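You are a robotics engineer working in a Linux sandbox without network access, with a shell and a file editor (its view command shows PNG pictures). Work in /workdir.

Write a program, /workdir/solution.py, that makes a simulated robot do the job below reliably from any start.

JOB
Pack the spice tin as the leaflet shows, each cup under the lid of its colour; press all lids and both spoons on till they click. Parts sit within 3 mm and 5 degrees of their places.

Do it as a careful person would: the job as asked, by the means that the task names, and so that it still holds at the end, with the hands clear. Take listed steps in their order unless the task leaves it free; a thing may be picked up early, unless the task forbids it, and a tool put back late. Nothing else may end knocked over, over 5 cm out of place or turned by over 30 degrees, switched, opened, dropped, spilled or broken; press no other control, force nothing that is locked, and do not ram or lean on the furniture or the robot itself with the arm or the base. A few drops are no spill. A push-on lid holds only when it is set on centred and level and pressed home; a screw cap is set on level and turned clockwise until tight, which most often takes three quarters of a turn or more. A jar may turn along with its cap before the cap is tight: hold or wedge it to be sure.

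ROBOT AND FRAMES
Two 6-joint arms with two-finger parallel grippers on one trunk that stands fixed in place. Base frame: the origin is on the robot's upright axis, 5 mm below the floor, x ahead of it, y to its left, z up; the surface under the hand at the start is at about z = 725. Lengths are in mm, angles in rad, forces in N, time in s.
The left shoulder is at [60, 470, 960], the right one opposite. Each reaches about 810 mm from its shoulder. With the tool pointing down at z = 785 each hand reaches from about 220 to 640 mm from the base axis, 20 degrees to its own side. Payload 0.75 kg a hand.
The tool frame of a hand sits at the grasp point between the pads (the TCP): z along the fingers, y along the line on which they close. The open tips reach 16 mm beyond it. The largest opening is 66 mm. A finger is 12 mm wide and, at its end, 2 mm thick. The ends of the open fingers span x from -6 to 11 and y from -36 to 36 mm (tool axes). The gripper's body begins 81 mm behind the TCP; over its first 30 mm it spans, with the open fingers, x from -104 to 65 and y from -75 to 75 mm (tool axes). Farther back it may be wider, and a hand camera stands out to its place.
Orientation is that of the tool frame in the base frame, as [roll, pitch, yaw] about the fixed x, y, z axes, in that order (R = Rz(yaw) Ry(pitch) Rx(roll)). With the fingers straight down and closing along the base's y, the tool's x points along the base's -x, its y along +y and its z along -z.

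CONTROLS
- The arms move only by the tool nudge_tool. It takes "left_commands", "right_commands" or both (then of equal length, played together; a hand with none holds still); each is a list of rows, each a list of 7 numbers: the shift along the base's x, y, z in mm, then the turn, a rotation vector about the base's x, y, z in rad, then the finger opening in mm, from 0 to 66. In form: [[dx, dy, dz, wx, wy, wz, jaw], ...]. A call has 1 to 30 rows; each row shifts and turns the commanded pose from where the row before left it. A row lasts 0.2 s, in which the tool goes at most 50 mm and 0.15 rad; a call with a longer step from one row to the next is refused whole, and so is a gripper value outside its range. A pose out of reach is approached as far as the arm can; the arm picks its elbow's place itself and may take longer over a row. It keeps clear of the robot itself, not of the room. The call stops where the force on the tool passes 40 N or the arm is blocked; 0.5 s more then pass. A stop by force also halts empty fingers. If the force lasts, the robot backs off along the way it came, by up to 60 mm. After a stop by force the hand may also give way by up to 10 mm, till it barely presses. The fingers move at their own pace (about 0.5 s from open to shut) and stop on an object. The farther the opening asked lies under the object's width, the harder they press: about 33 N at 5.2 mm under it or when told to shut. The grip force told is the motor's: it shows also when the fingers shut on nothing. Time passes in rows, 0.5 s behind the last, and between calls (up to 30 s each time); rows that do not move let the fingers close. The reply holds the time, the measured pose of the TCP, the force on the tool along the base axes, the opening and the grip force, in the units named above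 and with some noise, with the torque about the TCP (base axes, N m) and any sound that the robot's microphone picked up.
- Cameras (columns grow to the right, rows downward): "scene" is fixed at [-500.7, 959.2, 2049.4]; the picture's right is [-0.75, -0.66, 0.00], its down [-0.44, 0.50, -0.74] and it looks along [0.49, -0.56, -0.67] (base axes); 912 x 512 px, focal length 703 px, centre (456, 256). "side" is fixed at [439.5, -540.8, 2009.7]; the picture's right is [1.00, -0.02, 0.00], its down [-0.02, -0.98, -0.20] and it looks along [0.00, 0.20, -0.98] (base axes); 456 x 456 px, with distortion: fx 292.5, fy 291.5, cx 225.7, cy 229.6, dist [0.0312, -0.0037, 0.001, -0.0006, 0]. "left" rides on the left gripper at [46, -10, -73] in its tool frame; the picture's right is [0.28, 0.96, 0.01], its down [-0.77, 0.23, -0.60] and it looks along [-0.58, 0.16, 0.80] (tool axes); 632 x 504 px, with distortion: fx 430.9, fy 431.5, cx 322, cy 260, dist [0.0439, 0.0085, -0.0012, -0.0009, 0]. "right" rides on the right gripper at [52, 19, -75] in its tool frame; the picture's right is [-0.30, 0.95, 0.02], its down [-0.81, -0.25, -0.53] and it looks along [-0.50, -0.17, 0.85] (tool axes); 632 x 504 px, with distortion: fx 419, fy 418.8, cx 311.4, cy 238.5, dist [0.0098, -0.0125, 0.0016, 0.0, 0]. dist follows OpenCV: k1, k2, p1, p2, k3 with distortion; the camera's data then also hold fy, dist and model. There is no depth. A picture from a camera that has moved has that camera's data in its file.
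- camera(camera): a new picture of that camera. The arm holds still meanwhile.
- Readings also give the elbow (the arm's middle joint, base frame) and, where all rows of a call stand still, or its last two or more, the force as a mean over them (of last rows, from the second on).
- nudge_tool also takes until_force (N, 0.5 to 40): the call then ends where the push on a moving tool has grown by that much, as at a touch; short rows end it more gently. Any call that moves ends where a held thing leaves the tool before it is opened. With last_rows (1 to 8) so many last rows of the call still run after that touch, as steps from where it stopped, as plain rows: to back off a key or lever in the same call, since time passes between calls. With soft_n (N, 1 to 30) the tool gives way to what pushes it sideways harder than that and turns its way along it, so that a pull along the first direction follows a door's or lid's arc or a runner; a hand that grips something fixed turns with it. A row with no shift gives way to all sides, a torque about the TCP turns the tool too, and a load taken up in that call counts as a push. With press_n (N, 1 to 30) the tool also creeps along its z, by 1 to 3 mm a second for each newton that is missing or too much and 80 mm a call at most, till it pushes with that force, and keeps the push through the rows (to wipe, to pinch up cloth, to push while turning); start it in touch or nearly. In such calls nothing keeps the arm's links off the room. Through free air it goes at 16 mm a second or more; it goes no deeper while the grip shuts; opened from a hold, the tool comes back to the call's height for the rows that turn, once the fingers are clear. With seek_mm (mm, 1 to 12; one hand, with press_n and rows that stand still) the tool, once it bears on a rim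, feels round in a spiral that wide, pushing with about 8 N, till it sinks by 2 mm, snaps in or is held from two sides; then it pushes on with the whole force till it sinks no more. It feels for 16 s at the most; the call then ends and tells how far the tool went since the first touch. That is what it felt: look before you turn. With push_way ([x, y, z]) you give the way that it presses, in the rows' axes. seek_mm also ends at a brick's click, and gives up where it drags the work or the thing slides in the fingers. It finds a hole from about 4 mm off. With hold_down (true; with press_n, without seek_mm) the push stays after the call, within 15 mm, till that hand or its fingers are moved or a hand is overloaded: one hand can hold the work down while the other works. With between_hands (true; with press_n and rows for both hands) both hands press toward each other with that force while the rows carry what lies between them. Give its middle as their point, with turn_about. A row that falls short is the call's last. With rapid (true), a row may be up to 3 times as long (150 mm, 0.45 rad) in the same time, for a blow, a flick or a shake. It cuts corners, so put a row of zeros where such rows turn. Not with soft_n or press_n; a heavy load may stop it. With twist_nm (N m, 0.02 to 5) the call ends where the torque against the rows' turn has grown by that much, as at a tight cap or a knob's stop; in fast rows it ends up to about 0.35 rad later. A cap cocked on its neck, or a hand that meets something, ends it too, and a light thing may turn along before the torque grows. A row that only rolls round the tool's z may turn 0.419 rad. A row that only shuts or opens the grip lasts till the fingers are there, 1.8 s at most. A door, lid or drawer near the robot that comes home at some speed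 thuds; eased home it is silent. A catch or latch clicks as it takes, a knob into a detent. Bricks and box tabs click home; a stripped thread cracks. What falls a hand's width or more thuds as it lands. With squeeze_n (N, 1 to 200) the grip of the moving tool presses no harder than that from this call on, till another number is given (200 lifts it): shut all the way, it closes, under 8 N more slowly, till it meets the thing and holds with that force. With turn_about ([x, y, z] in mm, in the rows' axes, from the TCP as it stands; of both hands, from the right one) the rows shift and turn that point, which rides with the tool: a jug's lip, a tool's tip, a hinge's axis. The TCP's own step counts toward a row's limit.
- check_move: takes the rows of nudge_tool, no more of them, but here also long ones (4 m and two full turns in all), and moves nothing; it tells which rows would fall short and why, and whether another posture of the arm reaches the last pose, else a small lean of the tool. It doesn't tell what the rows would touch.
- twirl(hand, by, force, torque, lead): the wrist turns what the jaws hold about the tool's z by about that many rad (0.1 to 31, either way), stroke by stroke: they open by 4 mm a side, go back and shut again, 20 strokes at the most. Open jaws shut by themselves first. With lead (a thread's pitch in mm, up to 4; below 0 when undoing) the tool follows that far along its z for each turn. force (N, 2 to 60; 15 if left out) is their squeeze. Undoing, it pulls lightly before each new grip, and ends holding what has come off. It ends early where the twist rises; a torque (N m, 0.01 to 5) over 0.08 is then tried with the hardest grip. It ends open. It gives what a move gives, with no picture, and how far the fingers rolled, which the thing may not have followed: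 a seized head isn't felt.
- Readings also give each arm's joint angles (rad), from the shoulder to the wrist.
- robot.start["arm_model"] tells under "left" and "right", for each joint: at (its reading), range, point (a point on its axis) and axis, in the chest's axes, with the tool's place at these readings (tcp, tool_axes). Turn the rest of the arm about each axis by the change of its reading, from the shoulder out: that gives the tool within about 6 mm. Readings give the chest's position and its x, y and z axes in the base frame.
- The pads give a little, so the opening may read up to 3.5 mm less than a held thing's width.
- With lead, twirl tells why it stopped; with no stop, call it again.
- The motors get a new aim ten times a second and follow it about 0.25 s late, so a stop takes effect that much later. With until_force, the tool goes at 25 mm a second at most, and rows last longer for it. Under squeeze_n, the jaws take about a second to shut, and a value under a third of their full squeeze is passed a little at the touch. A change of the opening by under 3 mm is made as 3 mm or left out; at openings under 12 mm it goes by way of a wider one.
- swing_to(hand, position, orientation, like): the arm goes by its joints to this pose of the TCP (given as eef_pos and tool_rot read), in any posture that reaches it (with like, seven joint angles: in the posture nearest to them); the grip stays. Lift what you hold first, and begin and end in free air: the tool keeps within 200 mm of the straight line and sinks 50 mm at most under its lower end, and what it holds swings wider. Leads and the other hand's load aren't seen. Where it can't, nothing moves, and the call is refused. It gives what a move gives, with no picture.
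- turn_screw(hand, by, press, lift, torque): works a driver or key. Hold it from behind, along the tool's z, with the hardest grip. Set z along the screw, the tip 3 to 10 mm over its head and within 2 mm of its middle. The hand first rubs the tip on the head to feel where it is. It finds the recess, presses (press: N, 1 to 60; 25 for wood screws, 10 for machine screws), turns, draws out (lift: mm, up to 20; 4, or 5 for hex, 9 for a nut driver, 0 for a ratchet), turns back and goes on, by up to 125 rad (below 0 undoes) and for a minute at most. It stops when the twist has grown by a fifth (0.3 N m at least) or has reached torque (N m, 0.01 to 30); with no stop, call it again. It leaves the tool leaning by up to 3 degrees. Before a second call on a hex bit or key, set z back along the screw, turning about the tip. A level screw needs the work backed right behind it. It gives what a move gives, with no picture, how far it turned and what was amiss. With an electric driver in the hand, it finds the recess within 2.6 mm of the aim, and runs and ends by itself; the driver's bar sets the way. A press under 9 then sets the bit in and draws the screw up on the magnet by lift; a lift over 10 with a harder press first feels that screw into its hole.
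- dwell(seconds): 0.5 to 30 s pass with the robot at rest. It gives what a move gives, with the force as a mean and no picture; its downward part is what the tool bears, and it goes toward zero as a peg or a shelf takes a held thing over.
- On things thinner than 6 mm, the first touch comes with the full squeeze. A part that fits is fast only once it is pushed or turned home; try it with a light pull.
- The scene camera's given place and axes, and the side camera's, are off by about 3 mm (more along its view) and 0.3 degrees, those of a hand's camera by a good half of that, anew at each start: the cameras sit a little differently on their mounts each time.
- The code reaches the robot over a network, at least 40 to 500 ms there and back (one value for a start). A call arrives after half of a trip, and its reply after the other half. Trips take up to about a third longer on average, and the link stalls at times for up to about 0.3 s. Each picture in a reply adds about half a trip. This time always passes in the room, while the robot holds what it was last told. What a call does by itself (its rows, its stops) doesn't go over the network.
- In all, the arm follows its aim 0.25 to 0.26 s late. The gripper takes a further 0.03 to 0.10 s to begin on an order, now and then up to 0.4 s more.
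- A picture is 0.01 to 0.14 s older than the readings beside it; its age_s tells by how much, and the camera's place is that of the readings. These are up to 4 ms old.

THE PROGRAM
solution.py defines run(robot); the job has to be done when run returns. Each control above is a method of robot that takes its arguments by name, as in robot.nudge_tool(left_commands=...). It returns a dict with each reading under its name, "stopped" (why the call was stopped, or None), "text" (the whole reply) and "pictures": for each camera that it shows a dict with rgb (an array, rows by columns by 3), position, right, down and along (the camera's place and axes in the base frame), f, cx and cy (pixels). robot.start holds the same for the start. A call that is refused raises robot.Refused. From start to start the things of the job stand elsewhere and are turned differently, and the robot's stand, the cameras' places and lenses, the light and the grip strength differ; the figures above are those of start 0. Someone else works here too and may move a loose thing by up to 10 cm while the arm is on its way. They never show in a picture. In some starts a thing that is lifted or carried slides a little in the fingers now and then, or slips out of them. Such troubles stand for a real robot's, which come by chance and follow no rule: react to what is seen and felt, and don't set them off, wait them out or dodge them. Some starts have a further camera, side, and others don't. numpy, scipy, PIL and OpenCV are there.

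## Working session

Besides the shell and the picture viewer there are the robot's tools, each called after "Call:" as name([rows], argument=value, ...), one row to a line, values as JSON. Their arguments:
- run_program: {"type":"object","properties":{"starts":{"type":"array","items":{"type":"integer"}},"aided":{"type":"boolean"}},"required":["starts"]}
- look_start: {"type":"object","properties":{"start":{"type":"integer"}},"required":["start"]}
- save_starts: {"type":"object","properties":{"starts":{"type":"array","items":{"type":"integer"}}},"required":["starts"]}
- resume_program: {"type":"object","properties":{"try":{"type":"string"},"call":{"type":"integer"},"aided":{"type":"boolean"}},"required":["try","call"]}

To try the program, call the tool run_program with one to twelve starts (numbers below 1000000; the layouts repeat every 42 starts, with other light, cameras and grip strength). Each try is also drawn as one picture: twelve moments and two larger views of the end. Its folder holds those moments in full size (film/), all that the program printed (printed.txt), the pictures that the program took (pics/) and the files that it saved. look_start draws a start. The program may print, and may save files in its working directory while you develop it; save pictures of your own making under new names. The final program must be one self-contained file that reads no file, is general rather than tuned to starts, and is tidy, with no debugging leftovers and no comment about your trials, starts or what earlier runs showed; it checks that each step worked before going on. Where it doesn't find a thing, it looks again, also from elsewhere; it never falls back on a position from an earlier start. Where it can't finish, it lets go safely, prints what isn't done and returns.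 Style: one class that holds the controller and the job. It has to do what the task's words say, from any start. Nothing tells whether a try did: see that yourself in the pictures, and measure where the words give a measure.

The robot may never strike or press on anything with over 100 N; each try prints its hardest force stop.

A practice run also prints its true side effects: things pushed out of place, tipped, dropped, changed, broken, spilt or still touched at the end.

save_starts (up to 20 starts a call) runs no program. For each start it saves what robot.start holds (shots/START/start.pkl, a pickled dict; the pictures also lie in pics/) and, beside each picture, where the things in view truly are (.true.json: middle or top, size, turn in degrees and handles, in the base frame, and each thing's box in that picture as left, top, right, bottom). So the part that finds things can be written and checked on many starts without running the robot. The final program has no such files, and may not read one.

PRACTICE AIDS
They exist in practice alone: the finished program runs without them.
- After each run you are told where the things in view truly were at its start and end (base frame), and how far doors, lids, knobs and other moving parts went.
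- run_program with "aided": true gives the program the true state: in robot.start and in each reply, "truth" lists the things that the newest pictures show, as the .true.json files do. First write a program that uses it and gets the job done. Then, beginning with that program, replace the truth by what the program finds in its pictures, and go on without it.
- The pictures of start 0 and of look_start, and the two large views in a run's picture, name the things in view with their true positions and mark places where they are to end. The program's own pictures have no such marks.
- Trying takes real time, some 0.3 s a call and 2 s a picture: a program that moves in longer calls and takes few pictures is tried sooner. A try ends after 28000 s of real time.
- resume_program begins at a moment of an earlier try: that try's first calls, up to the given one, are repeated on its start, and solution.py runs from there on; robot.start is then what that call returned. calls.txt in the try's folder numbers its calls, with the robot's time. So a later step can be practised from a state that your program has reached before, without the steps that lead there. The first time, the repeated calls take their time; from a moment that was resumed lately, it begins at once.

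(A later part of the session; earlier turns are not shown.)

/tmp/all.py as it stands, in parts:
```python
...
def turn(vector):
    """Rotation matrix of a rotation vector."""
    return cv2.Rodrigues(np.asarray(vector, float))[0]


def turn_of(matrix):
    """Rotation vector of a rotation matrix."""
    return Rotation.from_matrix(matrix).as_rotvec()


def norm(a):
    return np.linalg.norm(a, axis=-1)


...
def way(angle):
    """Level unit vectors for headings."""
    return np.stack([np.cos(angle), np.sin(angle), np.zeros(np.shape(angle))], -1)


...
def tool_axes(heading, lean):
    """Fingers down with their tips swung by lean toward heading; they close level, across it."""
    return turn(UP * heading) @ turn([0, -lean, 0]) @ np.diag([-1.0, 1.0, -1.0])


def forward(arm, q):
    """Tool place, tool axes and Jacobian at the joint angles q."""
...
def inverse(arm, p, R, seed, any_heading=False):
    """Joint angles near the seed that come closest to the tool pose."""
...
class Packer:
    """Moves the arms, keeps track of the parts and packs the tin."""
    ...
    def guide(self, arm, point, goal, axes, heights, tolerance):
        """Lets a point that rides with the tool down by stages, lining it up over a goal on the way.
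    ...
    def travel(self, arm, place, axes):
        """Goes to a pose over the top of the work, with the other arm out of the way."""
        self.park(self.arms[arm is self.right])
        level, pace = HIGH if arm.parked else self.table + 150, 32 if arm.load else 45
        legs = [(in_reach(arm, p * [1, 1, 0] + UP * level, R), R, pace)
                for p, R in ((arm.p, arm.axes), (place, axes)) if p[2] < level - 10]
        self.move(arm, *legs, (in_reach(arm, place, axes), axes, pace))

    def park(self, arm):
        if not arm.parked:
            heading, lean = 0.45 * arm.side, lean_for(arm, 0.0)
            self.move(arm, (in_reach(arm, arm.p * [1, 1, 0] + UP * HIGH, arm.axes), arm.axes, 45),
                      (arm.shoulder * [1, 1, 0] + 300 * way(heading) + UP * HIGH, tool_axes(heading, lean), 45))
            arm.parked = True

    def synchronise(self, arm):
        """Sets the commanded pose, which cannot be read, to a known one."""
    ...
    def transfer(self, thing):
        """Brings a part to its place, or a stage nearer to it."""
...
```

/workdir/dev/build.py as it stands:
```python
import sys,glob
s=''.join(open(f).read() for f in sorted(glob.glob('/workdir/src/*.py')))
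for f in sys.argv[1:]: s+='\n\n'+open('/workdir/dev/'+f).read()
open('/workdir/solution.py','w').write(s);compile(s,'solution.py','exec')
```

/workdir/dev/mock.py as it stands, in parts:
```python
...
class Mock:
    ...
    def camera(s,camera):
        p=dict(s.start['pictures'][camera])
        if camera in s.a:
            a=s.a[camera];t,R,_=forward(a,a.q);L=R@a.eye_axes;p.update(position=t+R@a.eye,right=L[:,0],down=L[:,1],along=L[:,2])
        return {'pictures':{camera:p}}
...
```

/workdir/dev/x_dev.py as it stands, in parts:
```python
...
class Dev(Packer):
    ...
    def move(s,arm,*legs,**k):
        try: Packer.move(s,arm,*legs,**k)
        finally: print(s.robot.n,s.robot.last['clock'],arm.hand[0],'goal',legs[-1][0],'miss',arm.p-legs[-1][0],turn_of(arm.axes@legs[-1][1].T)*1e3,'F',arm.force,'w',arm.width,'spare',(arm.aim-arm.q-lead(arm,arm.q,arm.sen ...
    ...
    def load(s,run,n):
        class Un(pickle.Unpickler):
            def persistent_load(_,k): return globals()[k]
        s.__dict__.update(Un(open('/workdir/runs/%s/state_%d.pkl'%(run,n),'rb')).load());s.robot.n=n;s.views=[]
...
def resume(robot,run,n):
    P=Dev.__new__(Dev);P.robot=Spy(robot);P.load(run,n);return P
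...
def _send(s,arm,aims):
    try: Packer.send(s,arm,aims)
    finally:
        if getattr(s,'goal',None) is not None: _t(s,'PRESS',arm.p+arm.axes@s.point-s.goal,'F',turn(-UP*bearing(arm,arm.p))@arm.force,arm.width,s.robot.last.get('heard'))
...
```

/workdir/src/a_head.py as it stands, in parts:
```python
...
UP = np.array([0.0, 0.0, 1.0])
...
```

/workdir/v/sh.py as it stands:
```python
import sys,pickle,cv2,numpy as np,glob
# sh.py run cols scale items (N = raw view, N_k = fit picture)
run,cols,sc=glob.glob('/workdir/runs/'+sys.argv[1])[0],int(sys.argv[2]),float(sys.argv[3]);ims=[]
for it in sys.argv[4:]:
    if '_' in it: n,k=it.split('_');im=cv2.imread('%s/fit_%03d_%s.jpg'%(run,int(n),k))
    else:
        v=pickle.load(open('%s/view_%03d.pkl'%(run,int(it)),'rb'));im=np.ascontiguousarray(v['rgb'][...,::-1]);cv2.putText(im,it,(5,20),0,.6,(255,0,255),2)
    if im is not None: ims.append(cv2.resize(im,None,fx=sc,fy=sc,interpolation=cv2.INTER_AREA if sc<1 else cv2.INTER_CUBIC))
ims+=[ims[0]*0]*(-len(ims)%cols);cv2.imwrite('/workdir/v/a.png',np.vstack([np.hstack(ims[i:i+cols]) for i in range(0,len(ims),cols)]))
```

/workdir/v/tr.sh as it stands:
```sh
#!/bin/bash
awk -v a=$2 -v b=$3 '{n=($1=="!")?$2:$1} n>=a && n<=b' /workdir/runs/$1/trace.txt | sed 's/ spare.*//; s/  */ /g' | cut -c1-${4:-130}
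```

View /workdir/v/a.png

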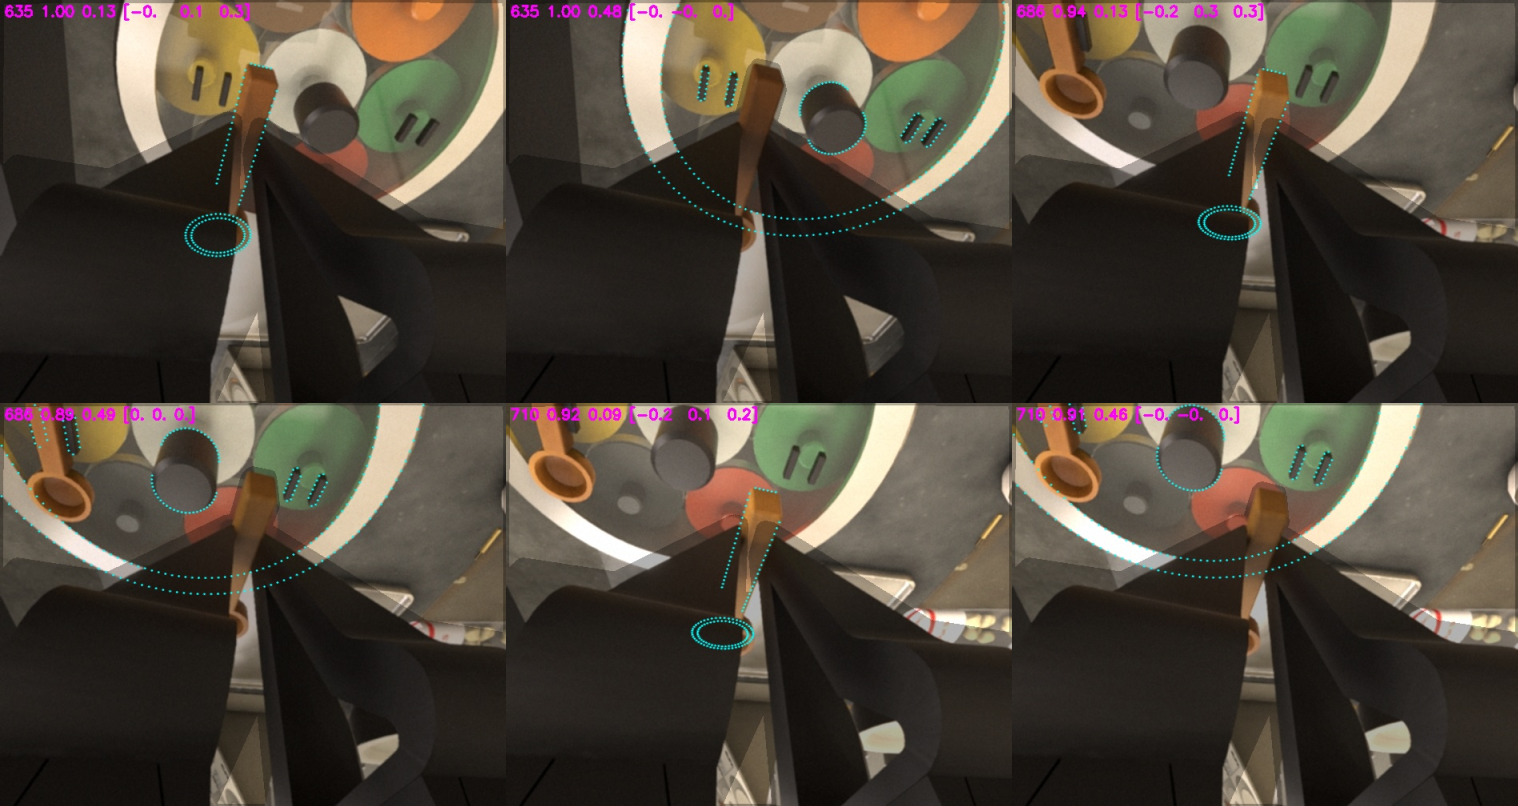

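```bash
cd /workdir; bash v/tr.sh 041_start24 412 462 105 | grep -v GUIDE; bash v/tr.sh 041_start24 502 508 105;  python v/sh.py 041_start24 3 0.8 454_2 786_2 582_1 584_1 695_1 697_1
```

```text
414 760.9 l goal [536.1 366.4 766.3] miss [-0.5 -0.3 -0.3] [-1.5 7.1 -2.9] F [-10.7 2.5 6.1] w 23.8
420 770.0 l goal [536.7 365.8 802.8] miss [1.4 0.6 0.5] [ 1.7 -7.8 0.7] F [11.2 -1.5 -9. ] w 10.4
 421 HOLD yellow lid w 10.4 [ 0.6 0.7 -0.6] [ -1.6 -16.9 0.7]
422 774.9 l goal [450.9 -9.4 822.6] miss [0.6 1.5 1. ] [0.2 0.5 0.3] F [ 3. -1.8 5.4] w 10.4
 423 HOLD yellow lid w 10.4 [ 0. 0. -0.1] [ 0.3 -1.2 -0.1]
 423 SEE [457.9 -24.3 718.8] head 223.7 ti ye gr or br [1.1 0.9 1.2 0.2 0.4 0.7 1.2]
424 777.2 l goal [423. -58.5 814.3] miss [-0.6 0. -0.4] [-1.7 3. -2.1] F [-14.8 20.4 1.4] w 10.4
426 780.1 l goal [420.9 -60.7 790.6] miss [ 0.5 0.3 -1.9] [-1.4 -0.6 -0.7] F [-6.4 10.1 2.8] w 10.4
427 781.3 l goal [420.9 -60.6 785.6] miss [-0.5 0.3 -0.5] [ 3.2 2.4 -1.6] F [1.4 0.7 4.5] w 10.4
428 782.5 l goal [421. -60.7 783.6] miss [-0.4 0.2 -1. ] [-0.6 0.1 1. ] F [-7.7 11.6 3.8] w 10.4
 429 PRESS0 [ 0.1 -0. 3. ] F [-9.2 -0.6 4.3]
 430 PRESS [-0.6 0.1 0.5] F [-15.3 -0.6 5.7] 10.6 None
 431 PRESS [-0.5 0. 0.4] F [-20.1 -0.7 7.5] 10.6 None
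 432 PRESS [-0.4 -0.2 0.3] F [-19.7 -0.7 11.5] 10.6 None
 433 PRESS [-0.3 -0.3 0.2] F [-16.7 -1.5 13.1] 10.6 None
 434 PRESS [ 0.2 -0.2 -0.1] F [ 0.3 -1.4 14.6] 10.6 None
 435 PRESS [-0.1 0.5 -0.9] F [-15.4 -1.3 17.2] 10.6 None
 436 PRESS [-0.3 0.9 -1.5] F [-16.3 -0.3 18.5] 10.6 None
 437 PRESS [-0.3 1. -1.5] F [-6.4 -1.4 20.3] 10.6 None
 ! 438 {'heard': 'snap'}
 438 PRESS [-0.7 1. -2.5] F [-8.7 -1.4 22.4] 10.6 snap
 439 PRESS [-0.6 0.9 -2.3] F [-24. -0.4 2.6] 10.6 None
441 798.2 l goal [420.2 -60.3 815.5] miss [ 0.2 0.7 -2.4] [ 2.7 -1.2 0.6] F [-0.1 0.4 -7.7] w 26.6
 441 TRANSFER black lid
442 802.4 l goal [588.4 303.4 803.6] miss [ 1. 1.3 -1. ] [ 0.9 -1.9 -1.1] F [ 2.7 -1. 5. ] w 65.5
445 805.6 l goal [624.8 282.2 766.5] miss [-1.6 0.4 0.6] [ 2.1 6. -1.6] F [-12.7 3.5 6.1] w 23.8
446 807.0 l goal [624.9 282.2 761.5] miss [-0.6 -0.6 -1.2] [-0.9 0.2 -3.2] F [-14.1 3.2 7.3] w 23.8
448 809.9 l goal [624.8 282.3 750.8] miss [ 0.8 -0.6 0.3] [-2. -7.5 -0.5] F [ 1.6 -1.7 5.4] w 23.8
449 811.2 l goal [624.7 282.3 747.8] miss [ 0.8 -0.4 0.9] [-0.3 -1.8 0.5] F [ 4.4 -2.2 5.3] w 23.8
451 814.7 l goal [625.5 282.1 803.4] miss [-0.7 -0.2 0.6] [ 3.8 3.9 -5.9] F [ 0.2 -0.5 -9. ] w 10.4
 452 HOLD black lid w 10.4 [-0.5 0.8 1.3] [ -4.6 -30. 2.6]
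453 819.1 l goal [499.6 -11.3 823. ] miss [ 0.1 0.4 -1.1] [-3. -1.2 -5.5] F [ 2.8 -1.9 6.4] w 10.4
 454 HOLD black lid w 10.4 [-0.2 -0. 0. ] [ -3.2 -11.9 1.9]
 454 SEE [457.9 -24.3 718.8] head 223.7 [1.1 0.9 1.2 0.2 0.4 0.7 1.2]
455 824.0 l goal [ 330.1 339.5 1085. ] miss [-0. -0.5 1.2] [-1.8 -9.4 -0.7] F [ 8.7 -5.6 5.8] w 10.4
456 826.9 r goal [293.5 13.1 978.2] miss [1.8 0.7 1.4] [0.8 0. 0.9] F [ -7.4 -13.8 -1.2] w 66.1
458 830.8 r goal [ 391.5 -178.8 978.2] miss [-0.2 2.7 0.8] [ 1.8 1.9 -1.5] F [14. 12.8 2.2] w 66.1
 459 TROUBLE put the tin was moved
460 834.7 l goal [ 330. 339.2 1141.1] miss [-0.6 0.4 -1.6] [3.1 2.7 4.8] F [-6. 5.1 -8.9] w 10.4
 461 HOLD black lid w 10.4 [-0. 0.2 0.2] [ -7.3 -13.3 4. ]
462 838.9 r goal [ 330.1 -339.5 1085. ] miss [ 1.5 1.4 -0.2] [ 1.5 -3. 5.3] F [11.3 6.5 3.7] w 66.1
502 900.8 l goal [467.6 -67.9 874.9] miss [ 4.8 -5.7 15.1] [-20.5 -18. -0.7] F [ 21.5 -26.2 -2.2] w 10.6
503 905.2 l goal [623.4 281.8 818.8] miss [ 4.4 -4.6 23. ] [-12. -36. -1.7] F [ 3.1 -1.1 5.2] w 10.6
 504 HOLD black lid w 10.6 [ 0.1 -0.2 -0.3] [ 6.4 -0. -3.9]
505 906.9 l goal [625.5 281.1 810.9] miss [ 0.4 -3. 5.6] [-3.9 -4.2 3.1] F [-17.7 6. 1.6] w 10.6
506 908.8 l goal [625.4 281.2 759.2] miss [-1.3 -4.3 9.5] [ -7.2 -14.9 0.6] F [ 3.3 -0.8 5.9] w 10.6
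 506 GUIDE [-0.9 -4.5 21.6] to [12.] calls 1
507 910.5 l goal [625. 281.4 751.1] miss [-1.2 -4.3 10.3] [-2.5 -9.1 -4.3] F [-8.8 1.9 5.7] w 10.6
 507 GUIDE [-1. -4.4 14.3] to [-1] calls 1
 507 TROUBLE put something is in the way of the black lid
508 912.7 l goal [623.8 277.1 816.4] miss [ 1.5 -2.4 13.3] [ -5.3 -17.1 3. ] F [-0.4 -0.3 -7.9] w 10.6[ WARN:0@0.025] global loadsave.cpp:275 findDecoder imread_('/workdir/runs/041_start24/fit_582_1.jpg'): can't open/read file: check file path/integrity
```

View /workdir/v/a.png

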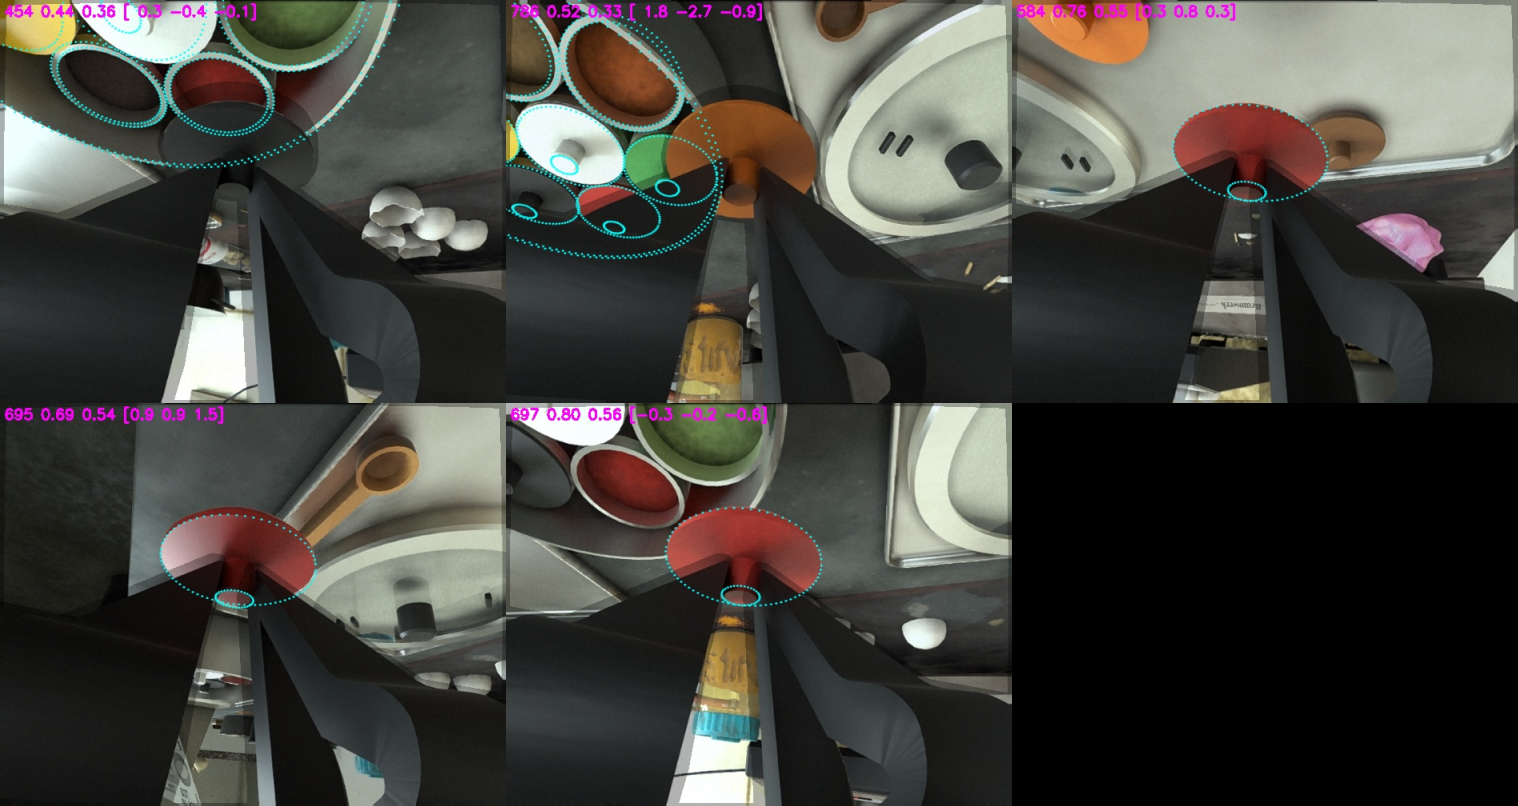

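```bash
cd /workdir; grep SEE runs/041_start24/trace.txt | sed 's/  */ /g' | awk '$1>340 && $1<600'; bash v/tr.sh 041_start24 398 410 105 | grep -v GUIDE; python v/sh.py 041_start24 3 0.8 356 392 423 454 457 459
```

```text
 356 SEE [457.6 -26. 718.9] head 223.7 ti ti wh ye bl re gr or br [1.8 0.8 1.2 0.3 0.5 0.8 1.1]
 370 SEE [458.2 -24.8 718.1] head 223.7 ti wh ye bl gr or [1.8 0.8 1.2 0.3 0.4 0.7 1.1]
 392 SEE [458.3 -24.6 718.2] head 223.7 ti wh ye bl re gr or [1.8 0.8 1.2 0.2 0.4 0.8 1.1]
 423 SEE [457.9 -24.3 718.8] head 223.7 ti ye gr or br [1.1 0.9 1.2 0.2 0.4 0.7 1.2]
 454 SEE [457.9 -24.3 718.8] head 223.7 [1.1 0.9 1.2 0.2 0.4 0.7 1.2]
 464 SEE [457.8 -24.1 718.8] head 223.6 ti wh bl re gr [2.9 0.3 1.8 0.1 0.4 0.7 1.2]
 490 SEE [458.6 -26.9 717.7] head 223.7 ti ti wh ye bl re [2.6 4.2 2.3 0.8 1.6 1.9 2.4]
 543 SEE [458.7 -27.5 717.8] head 223.6 ti wh ye bl gr [3.3 4.9 2.3 0.9 1.3 1.9 2.3]
 586 SEE [458.7 -27.8 717.8] head 223.6 ti re gr [3.3 4.9 2.4 0.9 1.1 1.9 2.4]
 399 PRESS0 [ 0.9 -1.3 4.3] F [3.7 0.1 8.4]
 400 PRESS [ 1.3 -1.6 3.9] F [ 8. -0.4 11.3] 10.4 None
 401 PRESS [ 0.9 -1.2 3.8] F [17.3 -0.3 9.7] 10.4 None
 402 PRESS [ 0.4 -0.6 4. ] F [-2.7 -0.2 12.9] 10.4 None
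 403 PRESS [ 0.1 -0.4 3.8] F [15.6 -1.2 15.2] 10.4 None
 404 PRESS [-1.1 0.9 1.9] F [10.1 -0.8 14.9] 10.4 None
 405 PRESS [-1.3 1. 1.7] F [-3.2 -1.7 19. ] 10.4 None
 ! 406 {'heard': 'snap'}
 406 PRESS [-1.7 1.9 -0.6] F [-15.6 -1. 21.3] 10.4 snap
 407 PRESS [-1.1 1.1 -0.6] F [-3.8 -0.8 10.3] 10.4 None
408 749.6 l goal [455.1 -22.4 777. ] miss [-1.1 0.3 -1.5] [-0.5 0.1 0.2] F [-13.7 16.5 2.6] w 10.4
410 753.8 l goal [453.5 -22.2 815.6] miss [ 0. 1. -1.3] [ 1.8 -0.3 5.1] F [-0.1 0.5 -8. ] w 26.6
 410 TRANSFER yellow lid
```

View /workdir/v/a.png

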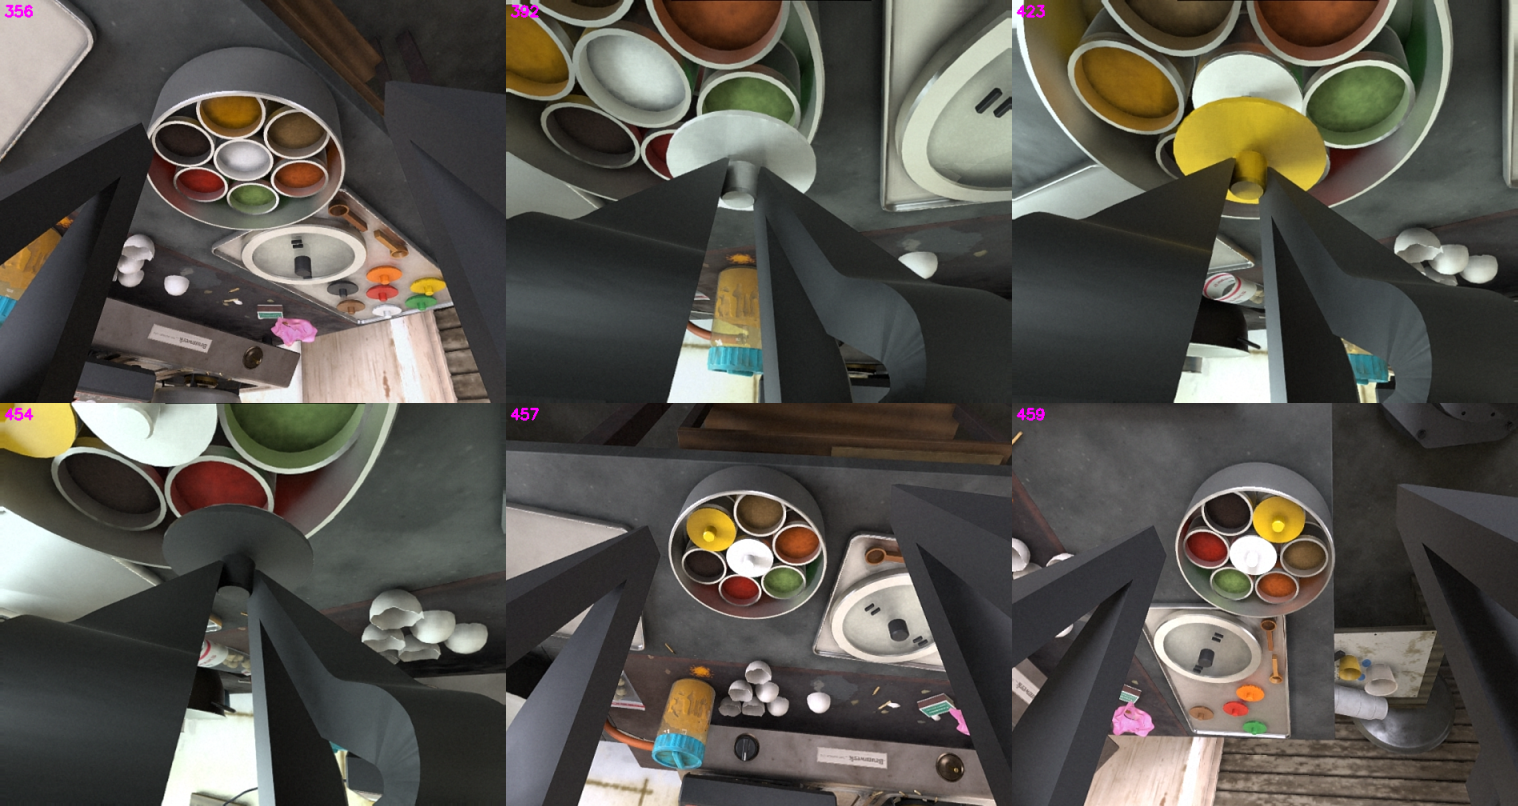

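```bash
cd /workdir; cat > dev/x_t.py <<'E'
def run(robot):
    P=resume(robot,'041_start24',410)
    def send(s,arm,aims):
        _send(s,arm,aims)
        if arm.p[1]<100 and arm.p[2]<820:
            r=s.robot.r.camera(camera='left');T={t['name']:t for t in r['truth']}
            cv2.imwrite('p%d.jpg'%s.robot.n,np.array(r['pictures']['left']['rgb'])[...,::-1])
            print(s.robot.n,arm.p+arm.axes@arm.hold,arm.force[2],*[(T[k]['centre'],T[k]['tilt']) if k in T else None for k in ('yellow cup lid','turmeric cup')],T['round spice tin']['centre'][:2],s.clicks)
    Dev.send=send
    P.transfer(P.lids[1])
E
python dev/build.py x_dev.py x_log.py x_t.py
```

```text
(no output)
```

Call:
resume_program(try="041_start24", call=410, aided=true)

```text
start 24: the program ran to its end; ended at 808 s after 57 calls; force stops 0; side effects: none; picture: runs/042_start24/film.png
truly, at the start (base frame, mm): round spice tin middle [583.0, -83.0, 747.0], turned -75.0 degrees; salt cup middle [439.0, -353.0, 740.0], turned 172.0 degrees; turmeric cup middle [477.0, -247.0, 740.0], turned 134.0 degrees; mustard cup middle [545.0, -232.0, 740.0], turned -101.0 degrees; chilli cup middle [515.0, -384.0, 740.0], turned -73.0 degrees; cardamom cup middle [585.0, -347.0, 740.0], turned 23.0 degrees; masala cup middle [619.0, -257.0, 740.0], turned -109.0 degrees; cumin cup middle [514.0, -320.0, 740.0], turned -3.0 degrees; white cup lid middle [642.0, 414.0, 732.0], turned -99.0 degrees; yellow cup lid middle [535.0, 369.0, 732.0], turned 144.0 degrees; black cup lid middle [628.0, 285.0, 732.0], turned -96.0 degrees; red cup lid middle [597.0, 342.0, 732.0], turned 59.0 degrees; green cup lid middle [580.0, 420.0, 732.0], turned 62.0 degrees; orange cup lid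 middle [554.0, 290.0, 732.0], turned -90.0 degrees; brown cup lid middle [672.0, 354.0, 732.0], turned -100.0 degrees; glass tin lid middle [585.0, 159.0, 740.0], turned 50.0 degrees
truly, at the end (base frame, mm): round spice tin middle [459.0, -22.0, 747.0], turned -82.0 degrees; salt cup middle [462.0, -21.0, 740.0], turned -158.0 degrees; turmeric cup middle [421.0, -59.0, 740.0], turned 150.0 degrees; mustard cup middle [474.0, -73.0, 740.0], turned -28.0 degrees; chilli cup middle [509.0, -36.0, 740.0], turned -119.0 degrees; cardamom cup middle [497.0, 14.0, 740.0], turned 83.0 degrees; masala cup middle [447.0, 29.0, 740.0], turned -34.0 degrees; cumin cup middle [411.0, -7.0, 740.0], turned -54.0 degrees; white cup lid middle [462.0, -21.0, 761.0], turned -151.0 degrees; yellow cup lid middle [421.0, -59.0, 761.0], turned 132.0 degrees; black cup lid middle [628.0, 285.0, 732.0], turned -96.0 degrees; red cup lid middle [597.0, 342.0, 732.0], turned 59.0 degrees; green cup lid middle [580.0, 420.0, 732.0], turned 62.0 degrees; orange cup lid middle [554.0, 290.0, 732.0], turned -90.0 degrees; brown cup lid middle [673.0, 354.0, 732.0], turned -100.0 degrees; glass tin lid middle [585.0, 159.0, 740.0], turned 50.0 degrees
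424 [423.7 -58.4 786.7] 1.7 ([426.0, -57.0, 797.0], 1) ([424.0, -58.0, 740.0], 0) [460.0, -22.0] 1
425 [424.8 -59.5 771.3] 5.3 ([427.0, -58.0, 781.0], 1) ([424.0, -58.0, 740.0], 0) [460.0, -22.0] 1
426 [421.9 -61.1 762.7] 4.4 ([425.0, -59.0, 773.0], 1) ([424.0, -58.0, 740.0], 0) [460.0, -22.0] 1
427 [421.  -60.2 761. ] -6.2 ([423.0, -58.0, 771.0], 1) ([424.0, -58.0, 740.0], 0) [460.0, -22.0] 1
428 [420.6 -59.5 757.4] 4.4 ([423.0, -58.0, 768.0], 1) ([424.0, -58.0, 740.0], 0) [460.0, -22.0] 1
429 [420.4 -59.  767.2] 4.3 ([423.0, -57.0, 777.0], 1) ([424.0, -58.0, 740.0], 0) [460.0, -22.0] 1
430 [421.  -60.2 763.7] 3.4 ([424.0, -58.0, 774.0], 1) ([424.0, -58.0, 740.0], 0) [460.0, -22.0] 1
431 [422.4 -62.1 761.9] 2.2 ([425.0, -60.0, 772.0], 1) ([424.0, -58.0, 740.0], 0) [460.0, -22.0] 1
432 [422.2 -61.5 761.1] -6.2 ([425.0, -60.0, 771.0], 1) ([424.0, -58.0, 740.0], 0) [460.0, -22.0] 1
433 [421.9 -60.5 757.7] -5.1 ([425.0, -59.0, 768.0], 1) ([424.0, -58.0, 740.0], 0) [460.0, -22.0] 1
434 [421.9 -60.3 753.1] 4.3 ([424.0, -58.0, 762.0], 1) ([425.0, -58.0, 740.0], 0) [460.0, -22.0] 1
435 [421.6 -60.  752.2] 5.7 ([424.0, -58.0, 762.0], 1) ([425.0, -58.0, 740.0], 0) [460.0, -22.0] 1
436 [421.5 -59.9 752. ] 8.6 ([424.0, -58.0, 762.0], 0) ([425.0, -58.0, 740.0], 0) [460.0, -22.0] 1
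437 [421.4 -59.9 751.8] 11.4 ([424.0, -58.0, 762.0], 0) ([424.0, -58.0, 740.0], 0) [460.0, -22.0] 1
438 [421.2 -59.7 751.7] 13.2 ([424.0, -58.0, 762.0], 0) ([424.0, -58.0, 740.0], 0) [460.0, -22.0] 1
439 [421.2 -59.7 751.7] 15.9 ([424.0, -58.0, 762.0], 0) ([424.0, -58.0, 740.0], 0) [460.0, -22.0] 1
440 [421.2 -59.7 751.4] 19.3 ([424.0, -58.0, 762.0], 0) ([424.0, -58.0, 740.0], 0) [459.0, -22.0] 1
441 [421.2 -59.7 751.3] 20.9 ([424.0, -58.0, 762.0], 0) ([424.0, -58.0, 740.0], 0) [459.0, -22.0] 1
442 [421.4 -59.5 750.3] 23.7 ([424.0, -58.0, 761.0], 0) ([424.0, -58.0, 740.0], 0) [459.0, -22.0] 2
443 [421.5 -59.7 750.5] 4.9 ([424.0, -58.0, 761.0], 0) ([424.0, -58.0, 740.0], 0) [459.0, -22.0] 2
444 [422.4 -59.  750.4] -0.6 ([421.0, -59.0, 761.0], 0) ([421.0, -59.0, 740.0], 0) [459.0, -22.0] 2
445 [422.2 -59.4 790.1] -7.5 ([421.0, -59.0, 761.0], 0) ([421.0, -59.0, 740.0], 0) [459.0, -22.0] 2
445 ye l3/42 3.2;
```

```bash
cd /workdir; cat > dev/x_str.py <<'E'
import pickle
def run(robot):
    P=Packer(robot);log=[];rng=np.random.default_rng(int(robot.start['left_eef_pos'][0]*10));P.table=720.
    for a in P.arms: P.park(a);P.synchronise(a)
    for a in P.arms:
        for r,lean,sw in ((430,0,1.),(530,0.1,-1.),(590,.3,.4),(640,.48,-.8),(680,.5,0)):
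            h=a.side*rng.uniform(.8,.95);p0=a.shoulder*[1,1,0]+r*way(h)+UP*845;R=tool_axes(h+sw*a.side,lean)
            P.travel(a,p0+UP*30,R);P.synchronise(a)
            for var in (('g',0,0,0),('m',.35,0,0),('t',.35,0,.6),('t',.35,.25,.6),('t',.35,.25,.9),('t',.6,.25,.6),('t',.2,.2,.5),('c',.35,.25,.7)):
                k,sr,st,g=var;S=UP-sr*way(h)+st*way(h+np.pi/2)
                p=p0+np.r_[rng.uniform(-12,12,2),0];P.move(a,(p+S*35+np.r_[rng.normal(size=2)*4,0],R,15),(p+S*15,R,6));E=[np.r_[turn(-UP*h)@(a.p-p-S*15)]]
                for H in (12,9,6,3,0,-18):
                    t=p+S*H if H>=0 else p+UP*H;A,RA,_=forward(a,a.aim)
                    if H<0: P.send(a,[inverse(a,A-UP*d,RA,a.aim) for d in (3,6,9,12,15,16.5,18,18)])
                    elif k=='g': P.guide(a,np.zeros(3),p,R,[H],.5)
                    elif k=='m': P.move(a,(t,R,2))
                    else:
                        d=-3*S+g*(t+3*S-a.p)*[1,1,0]
                        if k=='c':
                            d=(p-a.p)*[1,1,0]/(H/3+1)-3*UP
                        P.send(a,[inverse(a,A+d*f,RA,a.aim) for f in (.5,1,1)])
                    E.append(turn(-UP*h)@(a.p-t))
                log.append((a.hand,r,var,np.array(E),turn_of(a.axes@R.T)))
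        P.park(a)
    pickle.dump(log,open('log.pkl','wb'))
E
python dev/build.py x_str.py
```

```text
(no output)
```

Call:
run_program(starts=[19,11], aided=true)

```text
start 19: the program ran to its end; ended at 900 s after 581 calls; force stops 0; side effects: none; picture: runs/043_start19/film.png
truly, at the start (base frame, mm): round spice tin middle [481.0, -20.0, 743.0], turned -82.0 degrees; salt cup middle [635.0, -303.0, 736.0], turned -81.0 degrees; turmeric cup middle [572.0, -261.0, 736.0], turned 98.0 degrees; mustard cup middle [554.0, -346.0, 736.0], turned -146.0 degrees; chilli cup middle [507.0, -222.0, 736.0], turned 176.0 degrees; cardamom cup middle [621.0, -213.0, 736.0], turned -174.0 degrees; masala cup middle [576.0, -160.0, 736.0], turned -49.0 degrees; cumin cup middle [505.0, -292.0, 736.0], turned -43.0 degrees; white cup lid middle [407.0, 360.0, 727.0], turned 1.0 degrees; yellow cup lid middle [354.0, 410.0, 727.0], turned -76.0 degrees; black cup lid middle [506.0, 438.0, 727.0], turned -31.0 degrees; red cup lid middle [375.0, 480.0, 727.0], turned 7.0 degrees; green cup lid middle [456.0, 493.0, 727.0], turned -130.0 degrees; orange cup lid middle [475.0, 364.0, 727.0], turned 13.0 degrees; brown cup lid middle [427.0, 421.0, 727.0], turned -179.0 degrees; glass tin lid middle [488.0, 204.0, 736.0], turned -161.0 degrees
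truly, at the end (base frame, mm): round spice tin middle [481.0, -20.0, 743.0], turned -82.0 degrees; salt cup middle [635.0, -303.0, 736.0], turned -81.0 degrees; turmeric cup middle [572.0, -261.0, 736.0], turned 98.0 degrees; mustard cup middle [554.0, -346.0, 736.0], turned -146.0 degrees; chilli cup middle [507.0, -222.0, 736.0], turned 176.0 degrees; cardamom cup middle [621.0, -213.0, 736.0], turned -174.0 degrees; masala cup middle [576.0, -160.0, 736.0], turned -49.0 degrees; cumin cup middle [505.0, -292.0, 736.0], turned -43.0 degrees; white cup lid middle [407.0, 360.0, 727.0], turned 1.0 degrees; yellow cup lid middle [354.0, 410.0, 727.0], turned -76.0 degrees; black cup lid middle [506.0, 438.0, 727.0], turned -31.0 degrees; red cup lid middle [375.0, 480.0, 727.0], turned 7.0 degrees; green cup lid middle [456.0, 493.0, 727.0], turned -130.0 degrees; orange cup lid middle [475.0, 364.0, 727.0], turned 13.0 degrees; brown cup lid middle [427.0, 421.0, 727.0], turned -179.0 degrees; glass tin lid middle [488.0, 204.0, 736.0], turned -161.0 degrees

start 11: the program crashed; ended at 924 s after 491 calls; force stops 1, the hardest at 40 N; side effects: none; picture: runs/043_start11/film.png
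truly, at the start (base frame, mm): round spice tin middle [294.0, -59.0, 755.0], turned 109.0 degrees; salt cup middle [499.0, -338.0, 747.0], turned 110.0 degrees; turmeric cup middle [341.0, -355.0, 747.0], turned -119.0 degrees; mustard cup middle [392.0, -217.0, 747.0], turned -127.0 degrees; chilli cup middle [339.0, -277.0, 747.0], turned -56.0 degrees; cardamom cup middle [426.0, -285.0, 747.0], turned 114.0 degrees; masala cup middle [477.0, -240.0, 747.0], turned 60.0 degrees; cumin cup middle [437.0, -370.0, 747.0], turned -138.0 degrees; white cup lid middle [292.0, 386.0, 739.0], turned 35.0 degrees; yellow cup lid middle [364.0, 394.0, 739.0], turned 96.0 degrees; black cup lid middle [333.0, 335.0, 739.0], turned -75.0 degrees; red cup lid middle [211.0, 378.0, 739.0], turned -145.0 degrees; green cup lid middle [242.0, 442.0, 739.0], turned -129.0 degrees; orange cup lid middle [315.0, 454.0, 739.0], turned 119.0 degrees; brown cup lid middle [272.0, 312.0, 739.0], turned 148.0 degrees; glass tin lid middle [340.0, 163.0, 747.0], turned -146.0 degrees
truly, at the end (base frame, mm): round spice tin middle [294.0, -59.0, 755.0], turned 109.0 degrees; salt cup middle [499.0, -338.0, 747.0], turned 110.0 degrees; turmeric cup middle [341.0, -355.0, 747.0], turned -119.0 degrees; mustard cup middle [392.0, -217.0, 747.0], turned -127.0 degrees; chilli cup middle [339.0, -277.0, 747.0], turned -56.0 degrees; cardamom cup middle [426.0, -285.0, 747.0], turned 114.0 degrees; masala cup middle [477.0, -240.0, 747.0], turned 60.0 degrees; cumin cup middle [437.0, -370.0, 747.0], turned -138.0 degrees; white cup lid middle [292.0, 386.0, 739.0], turned 35.0 degrees; yellow cup lid middle [364.0, 394.0, 739.0], turned 96.0 degrees; black cup lid middle [333.0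, 335.0, 739.0], turned -75.0 degrees; red cup lid middle [211.0, 378.0, 739.0], turned -145.0 degrees; green cup lid middle [242.0, 442.0, 739.0], turned -129.0 degrees; orange cup lid middle [315.0, 454.0, 739.0], turned 119.0 degrees; brown cup lid middle [272.0, 312.0, 739.0], turned 148.0 degrees; glass tin lid middle [340.0, 163.0, 747.0], turned -146.0 degrees
Traceback (most recent call last):
  File "solution.py", line 1442, in run
    p=p0+np.r_[rng.uniform(-12,12,2),0];P.move(a,(p+S*35+np.r_[rng.normal(size=2)*4,0],R,15),(p+S*15,R,6));E=[np.r_[turn(-UP*h)@(a.p-p-S*15)]]
                                        ~~~~~~^^^^^^^^^^^^^^^^^^^^^^^^^^^^^^^^^^^^^^^^^^^^^^^^^^^^^^^^^^^^
  File "solution.py", line 698, in move
    self.follow(arm, [q - arm.errors[:6] for q in path], rest)
    ~~~~~~~~~~~^^^^^^^^^^^^^^^^^^^^^^^^^^^^^^^^^^^^^^^^^^^^^^^
  File "solution.py", line 683, in follow
    self.send(arm, aims + aims[-1:] * rest)
    ~~~~~~~~~^^^^^^^^^^^^^^^^^^^^^^^^^^^^^^
  File "solution.py", line 671, in send
    raise Trouble(f"the {arm.hand} arm was stopped: {reply['stopped']}")
<run_path>.Trouble: the left arm was stopped: stopped in row 3 (left hand): the force on the tool passed its limit at 40 N (the readings are from after the stop); the commanded pose is now the measured one
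```

```bash
cd /workdir; cat > dev/a_str.py <<'E'
import pickle,glob,sys,numpy as np
np.set_printoptions(precision=2,suppress=True,linewidth=200)
L=sum([pickle.load(open(f,'rb')) for f in glob.glob('runs/%s*/log.pkl'%sys.argv[1])],[])
for var in dict.fromkeys(l[2] for l in L):
    E=np.array([l[3] for l in L if l[2]==var]);W=np.array([l[4] for l in L if l[2]==var]);r=lambda a:np.sqrt((a**2).mean(0))
    print(var,'rad',r(E[:,:,0]),'tan',r(E[:,:,1]),'z',r(E[:,-2:,2]),'drift',(E[:,-1]-E[:,-2]).mean(0),(E[:,-1]-E[:,-2]).std(0),'rot',np.linalg.norm(r(W)).round(3))
E
python dev/a_str.py 043
```

```text
('g', 0, 0, 0) rad [1.26 0.64 0.52 0.77 0.86 0.84 0.73] tan [0.98 0.72 0.74 0.79 0.84 0.8  0.74] z [1.69 2.34] drift [ 0.67 -0.13  1.12] [1.09 0.29 2.51] rot 0.011
('m', 0.35, 0, 0) rad [1.94 0.45 0.83 0.74 1.07 0.67 3.62] tan [0.52 0.53 0.68 0.59 0.51 0.45 0.8 ] z [0.88 4.34] drift [ 3.52 -0.01  4.65] [1.34 0.47 1.25] rot 0.013
('t', 0.35, 0, 0.6) rad [1.89 1.04 0.84 1.01 0.61 0.48 3.46] tan [0.62 0.31 0.3  0.3  0.43 0.45 0.47] z [2.64 2.35] drift [3.33 0.02 4.21] [1.4  0.28 1.27] rot 0.008
('t', 0.35, 0.25, 0.6) rad [2.52 1.6  1.22 0.68 0.5  0.77 3.5 ] tan [0.83 0.6  0.55 0.51 0.73 0.67 0.62] z [8.54 9.9 ] drift [ 3.55 -0.29  4.43] [1.32 0.47 0.76] rot 0.016
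('t', 0.35, 0.25, 0.9) rad [2.04 1.61 1.41 1.17 0.83 0.46 3.5 ] tan [0.9  0.34 0.24 0.29 0.23 0.46 0.57] z [6.74 4.49] drift [ 3.33 -0.28  3.76] [1.36 0.33 1.14] rot 0.009
('t', 0.6, 0.25, 0.6) rad [2.26 1.25 1.54 0.5  0.64 0.58 3.34] tan [0.57 0.65 0.72 0.6  0.22 0.35 0.51] z [3.59 1.65] drift [ 3.08 -0.1   4.34] [1.41 0.53 0.9 ] rot 0.007
('t', 0.2, 0.2, 0.5) rad [1.82 1.46 1.17 1.51 1.81 0.92 2.98] tan [0.45 0.44 0.64 1.01 0.58 0.28 0.65] z [5.41 5.11] drift [ 2.81 -0.29  3.43] [1.78 0.44 1.38] rot 0.009
('c', 0.35, 0.25, 0.7) rad [2.22 1.77 1.85 1.47 0.77 0.64 3.61] tan [0.47 0.57 0.94 1.12 0.75 0.33 0.63] z [3.62 2.54] drift [ 3.23 -0.15  3.68] [1.55 0.51 1.24] rot 0.008
```

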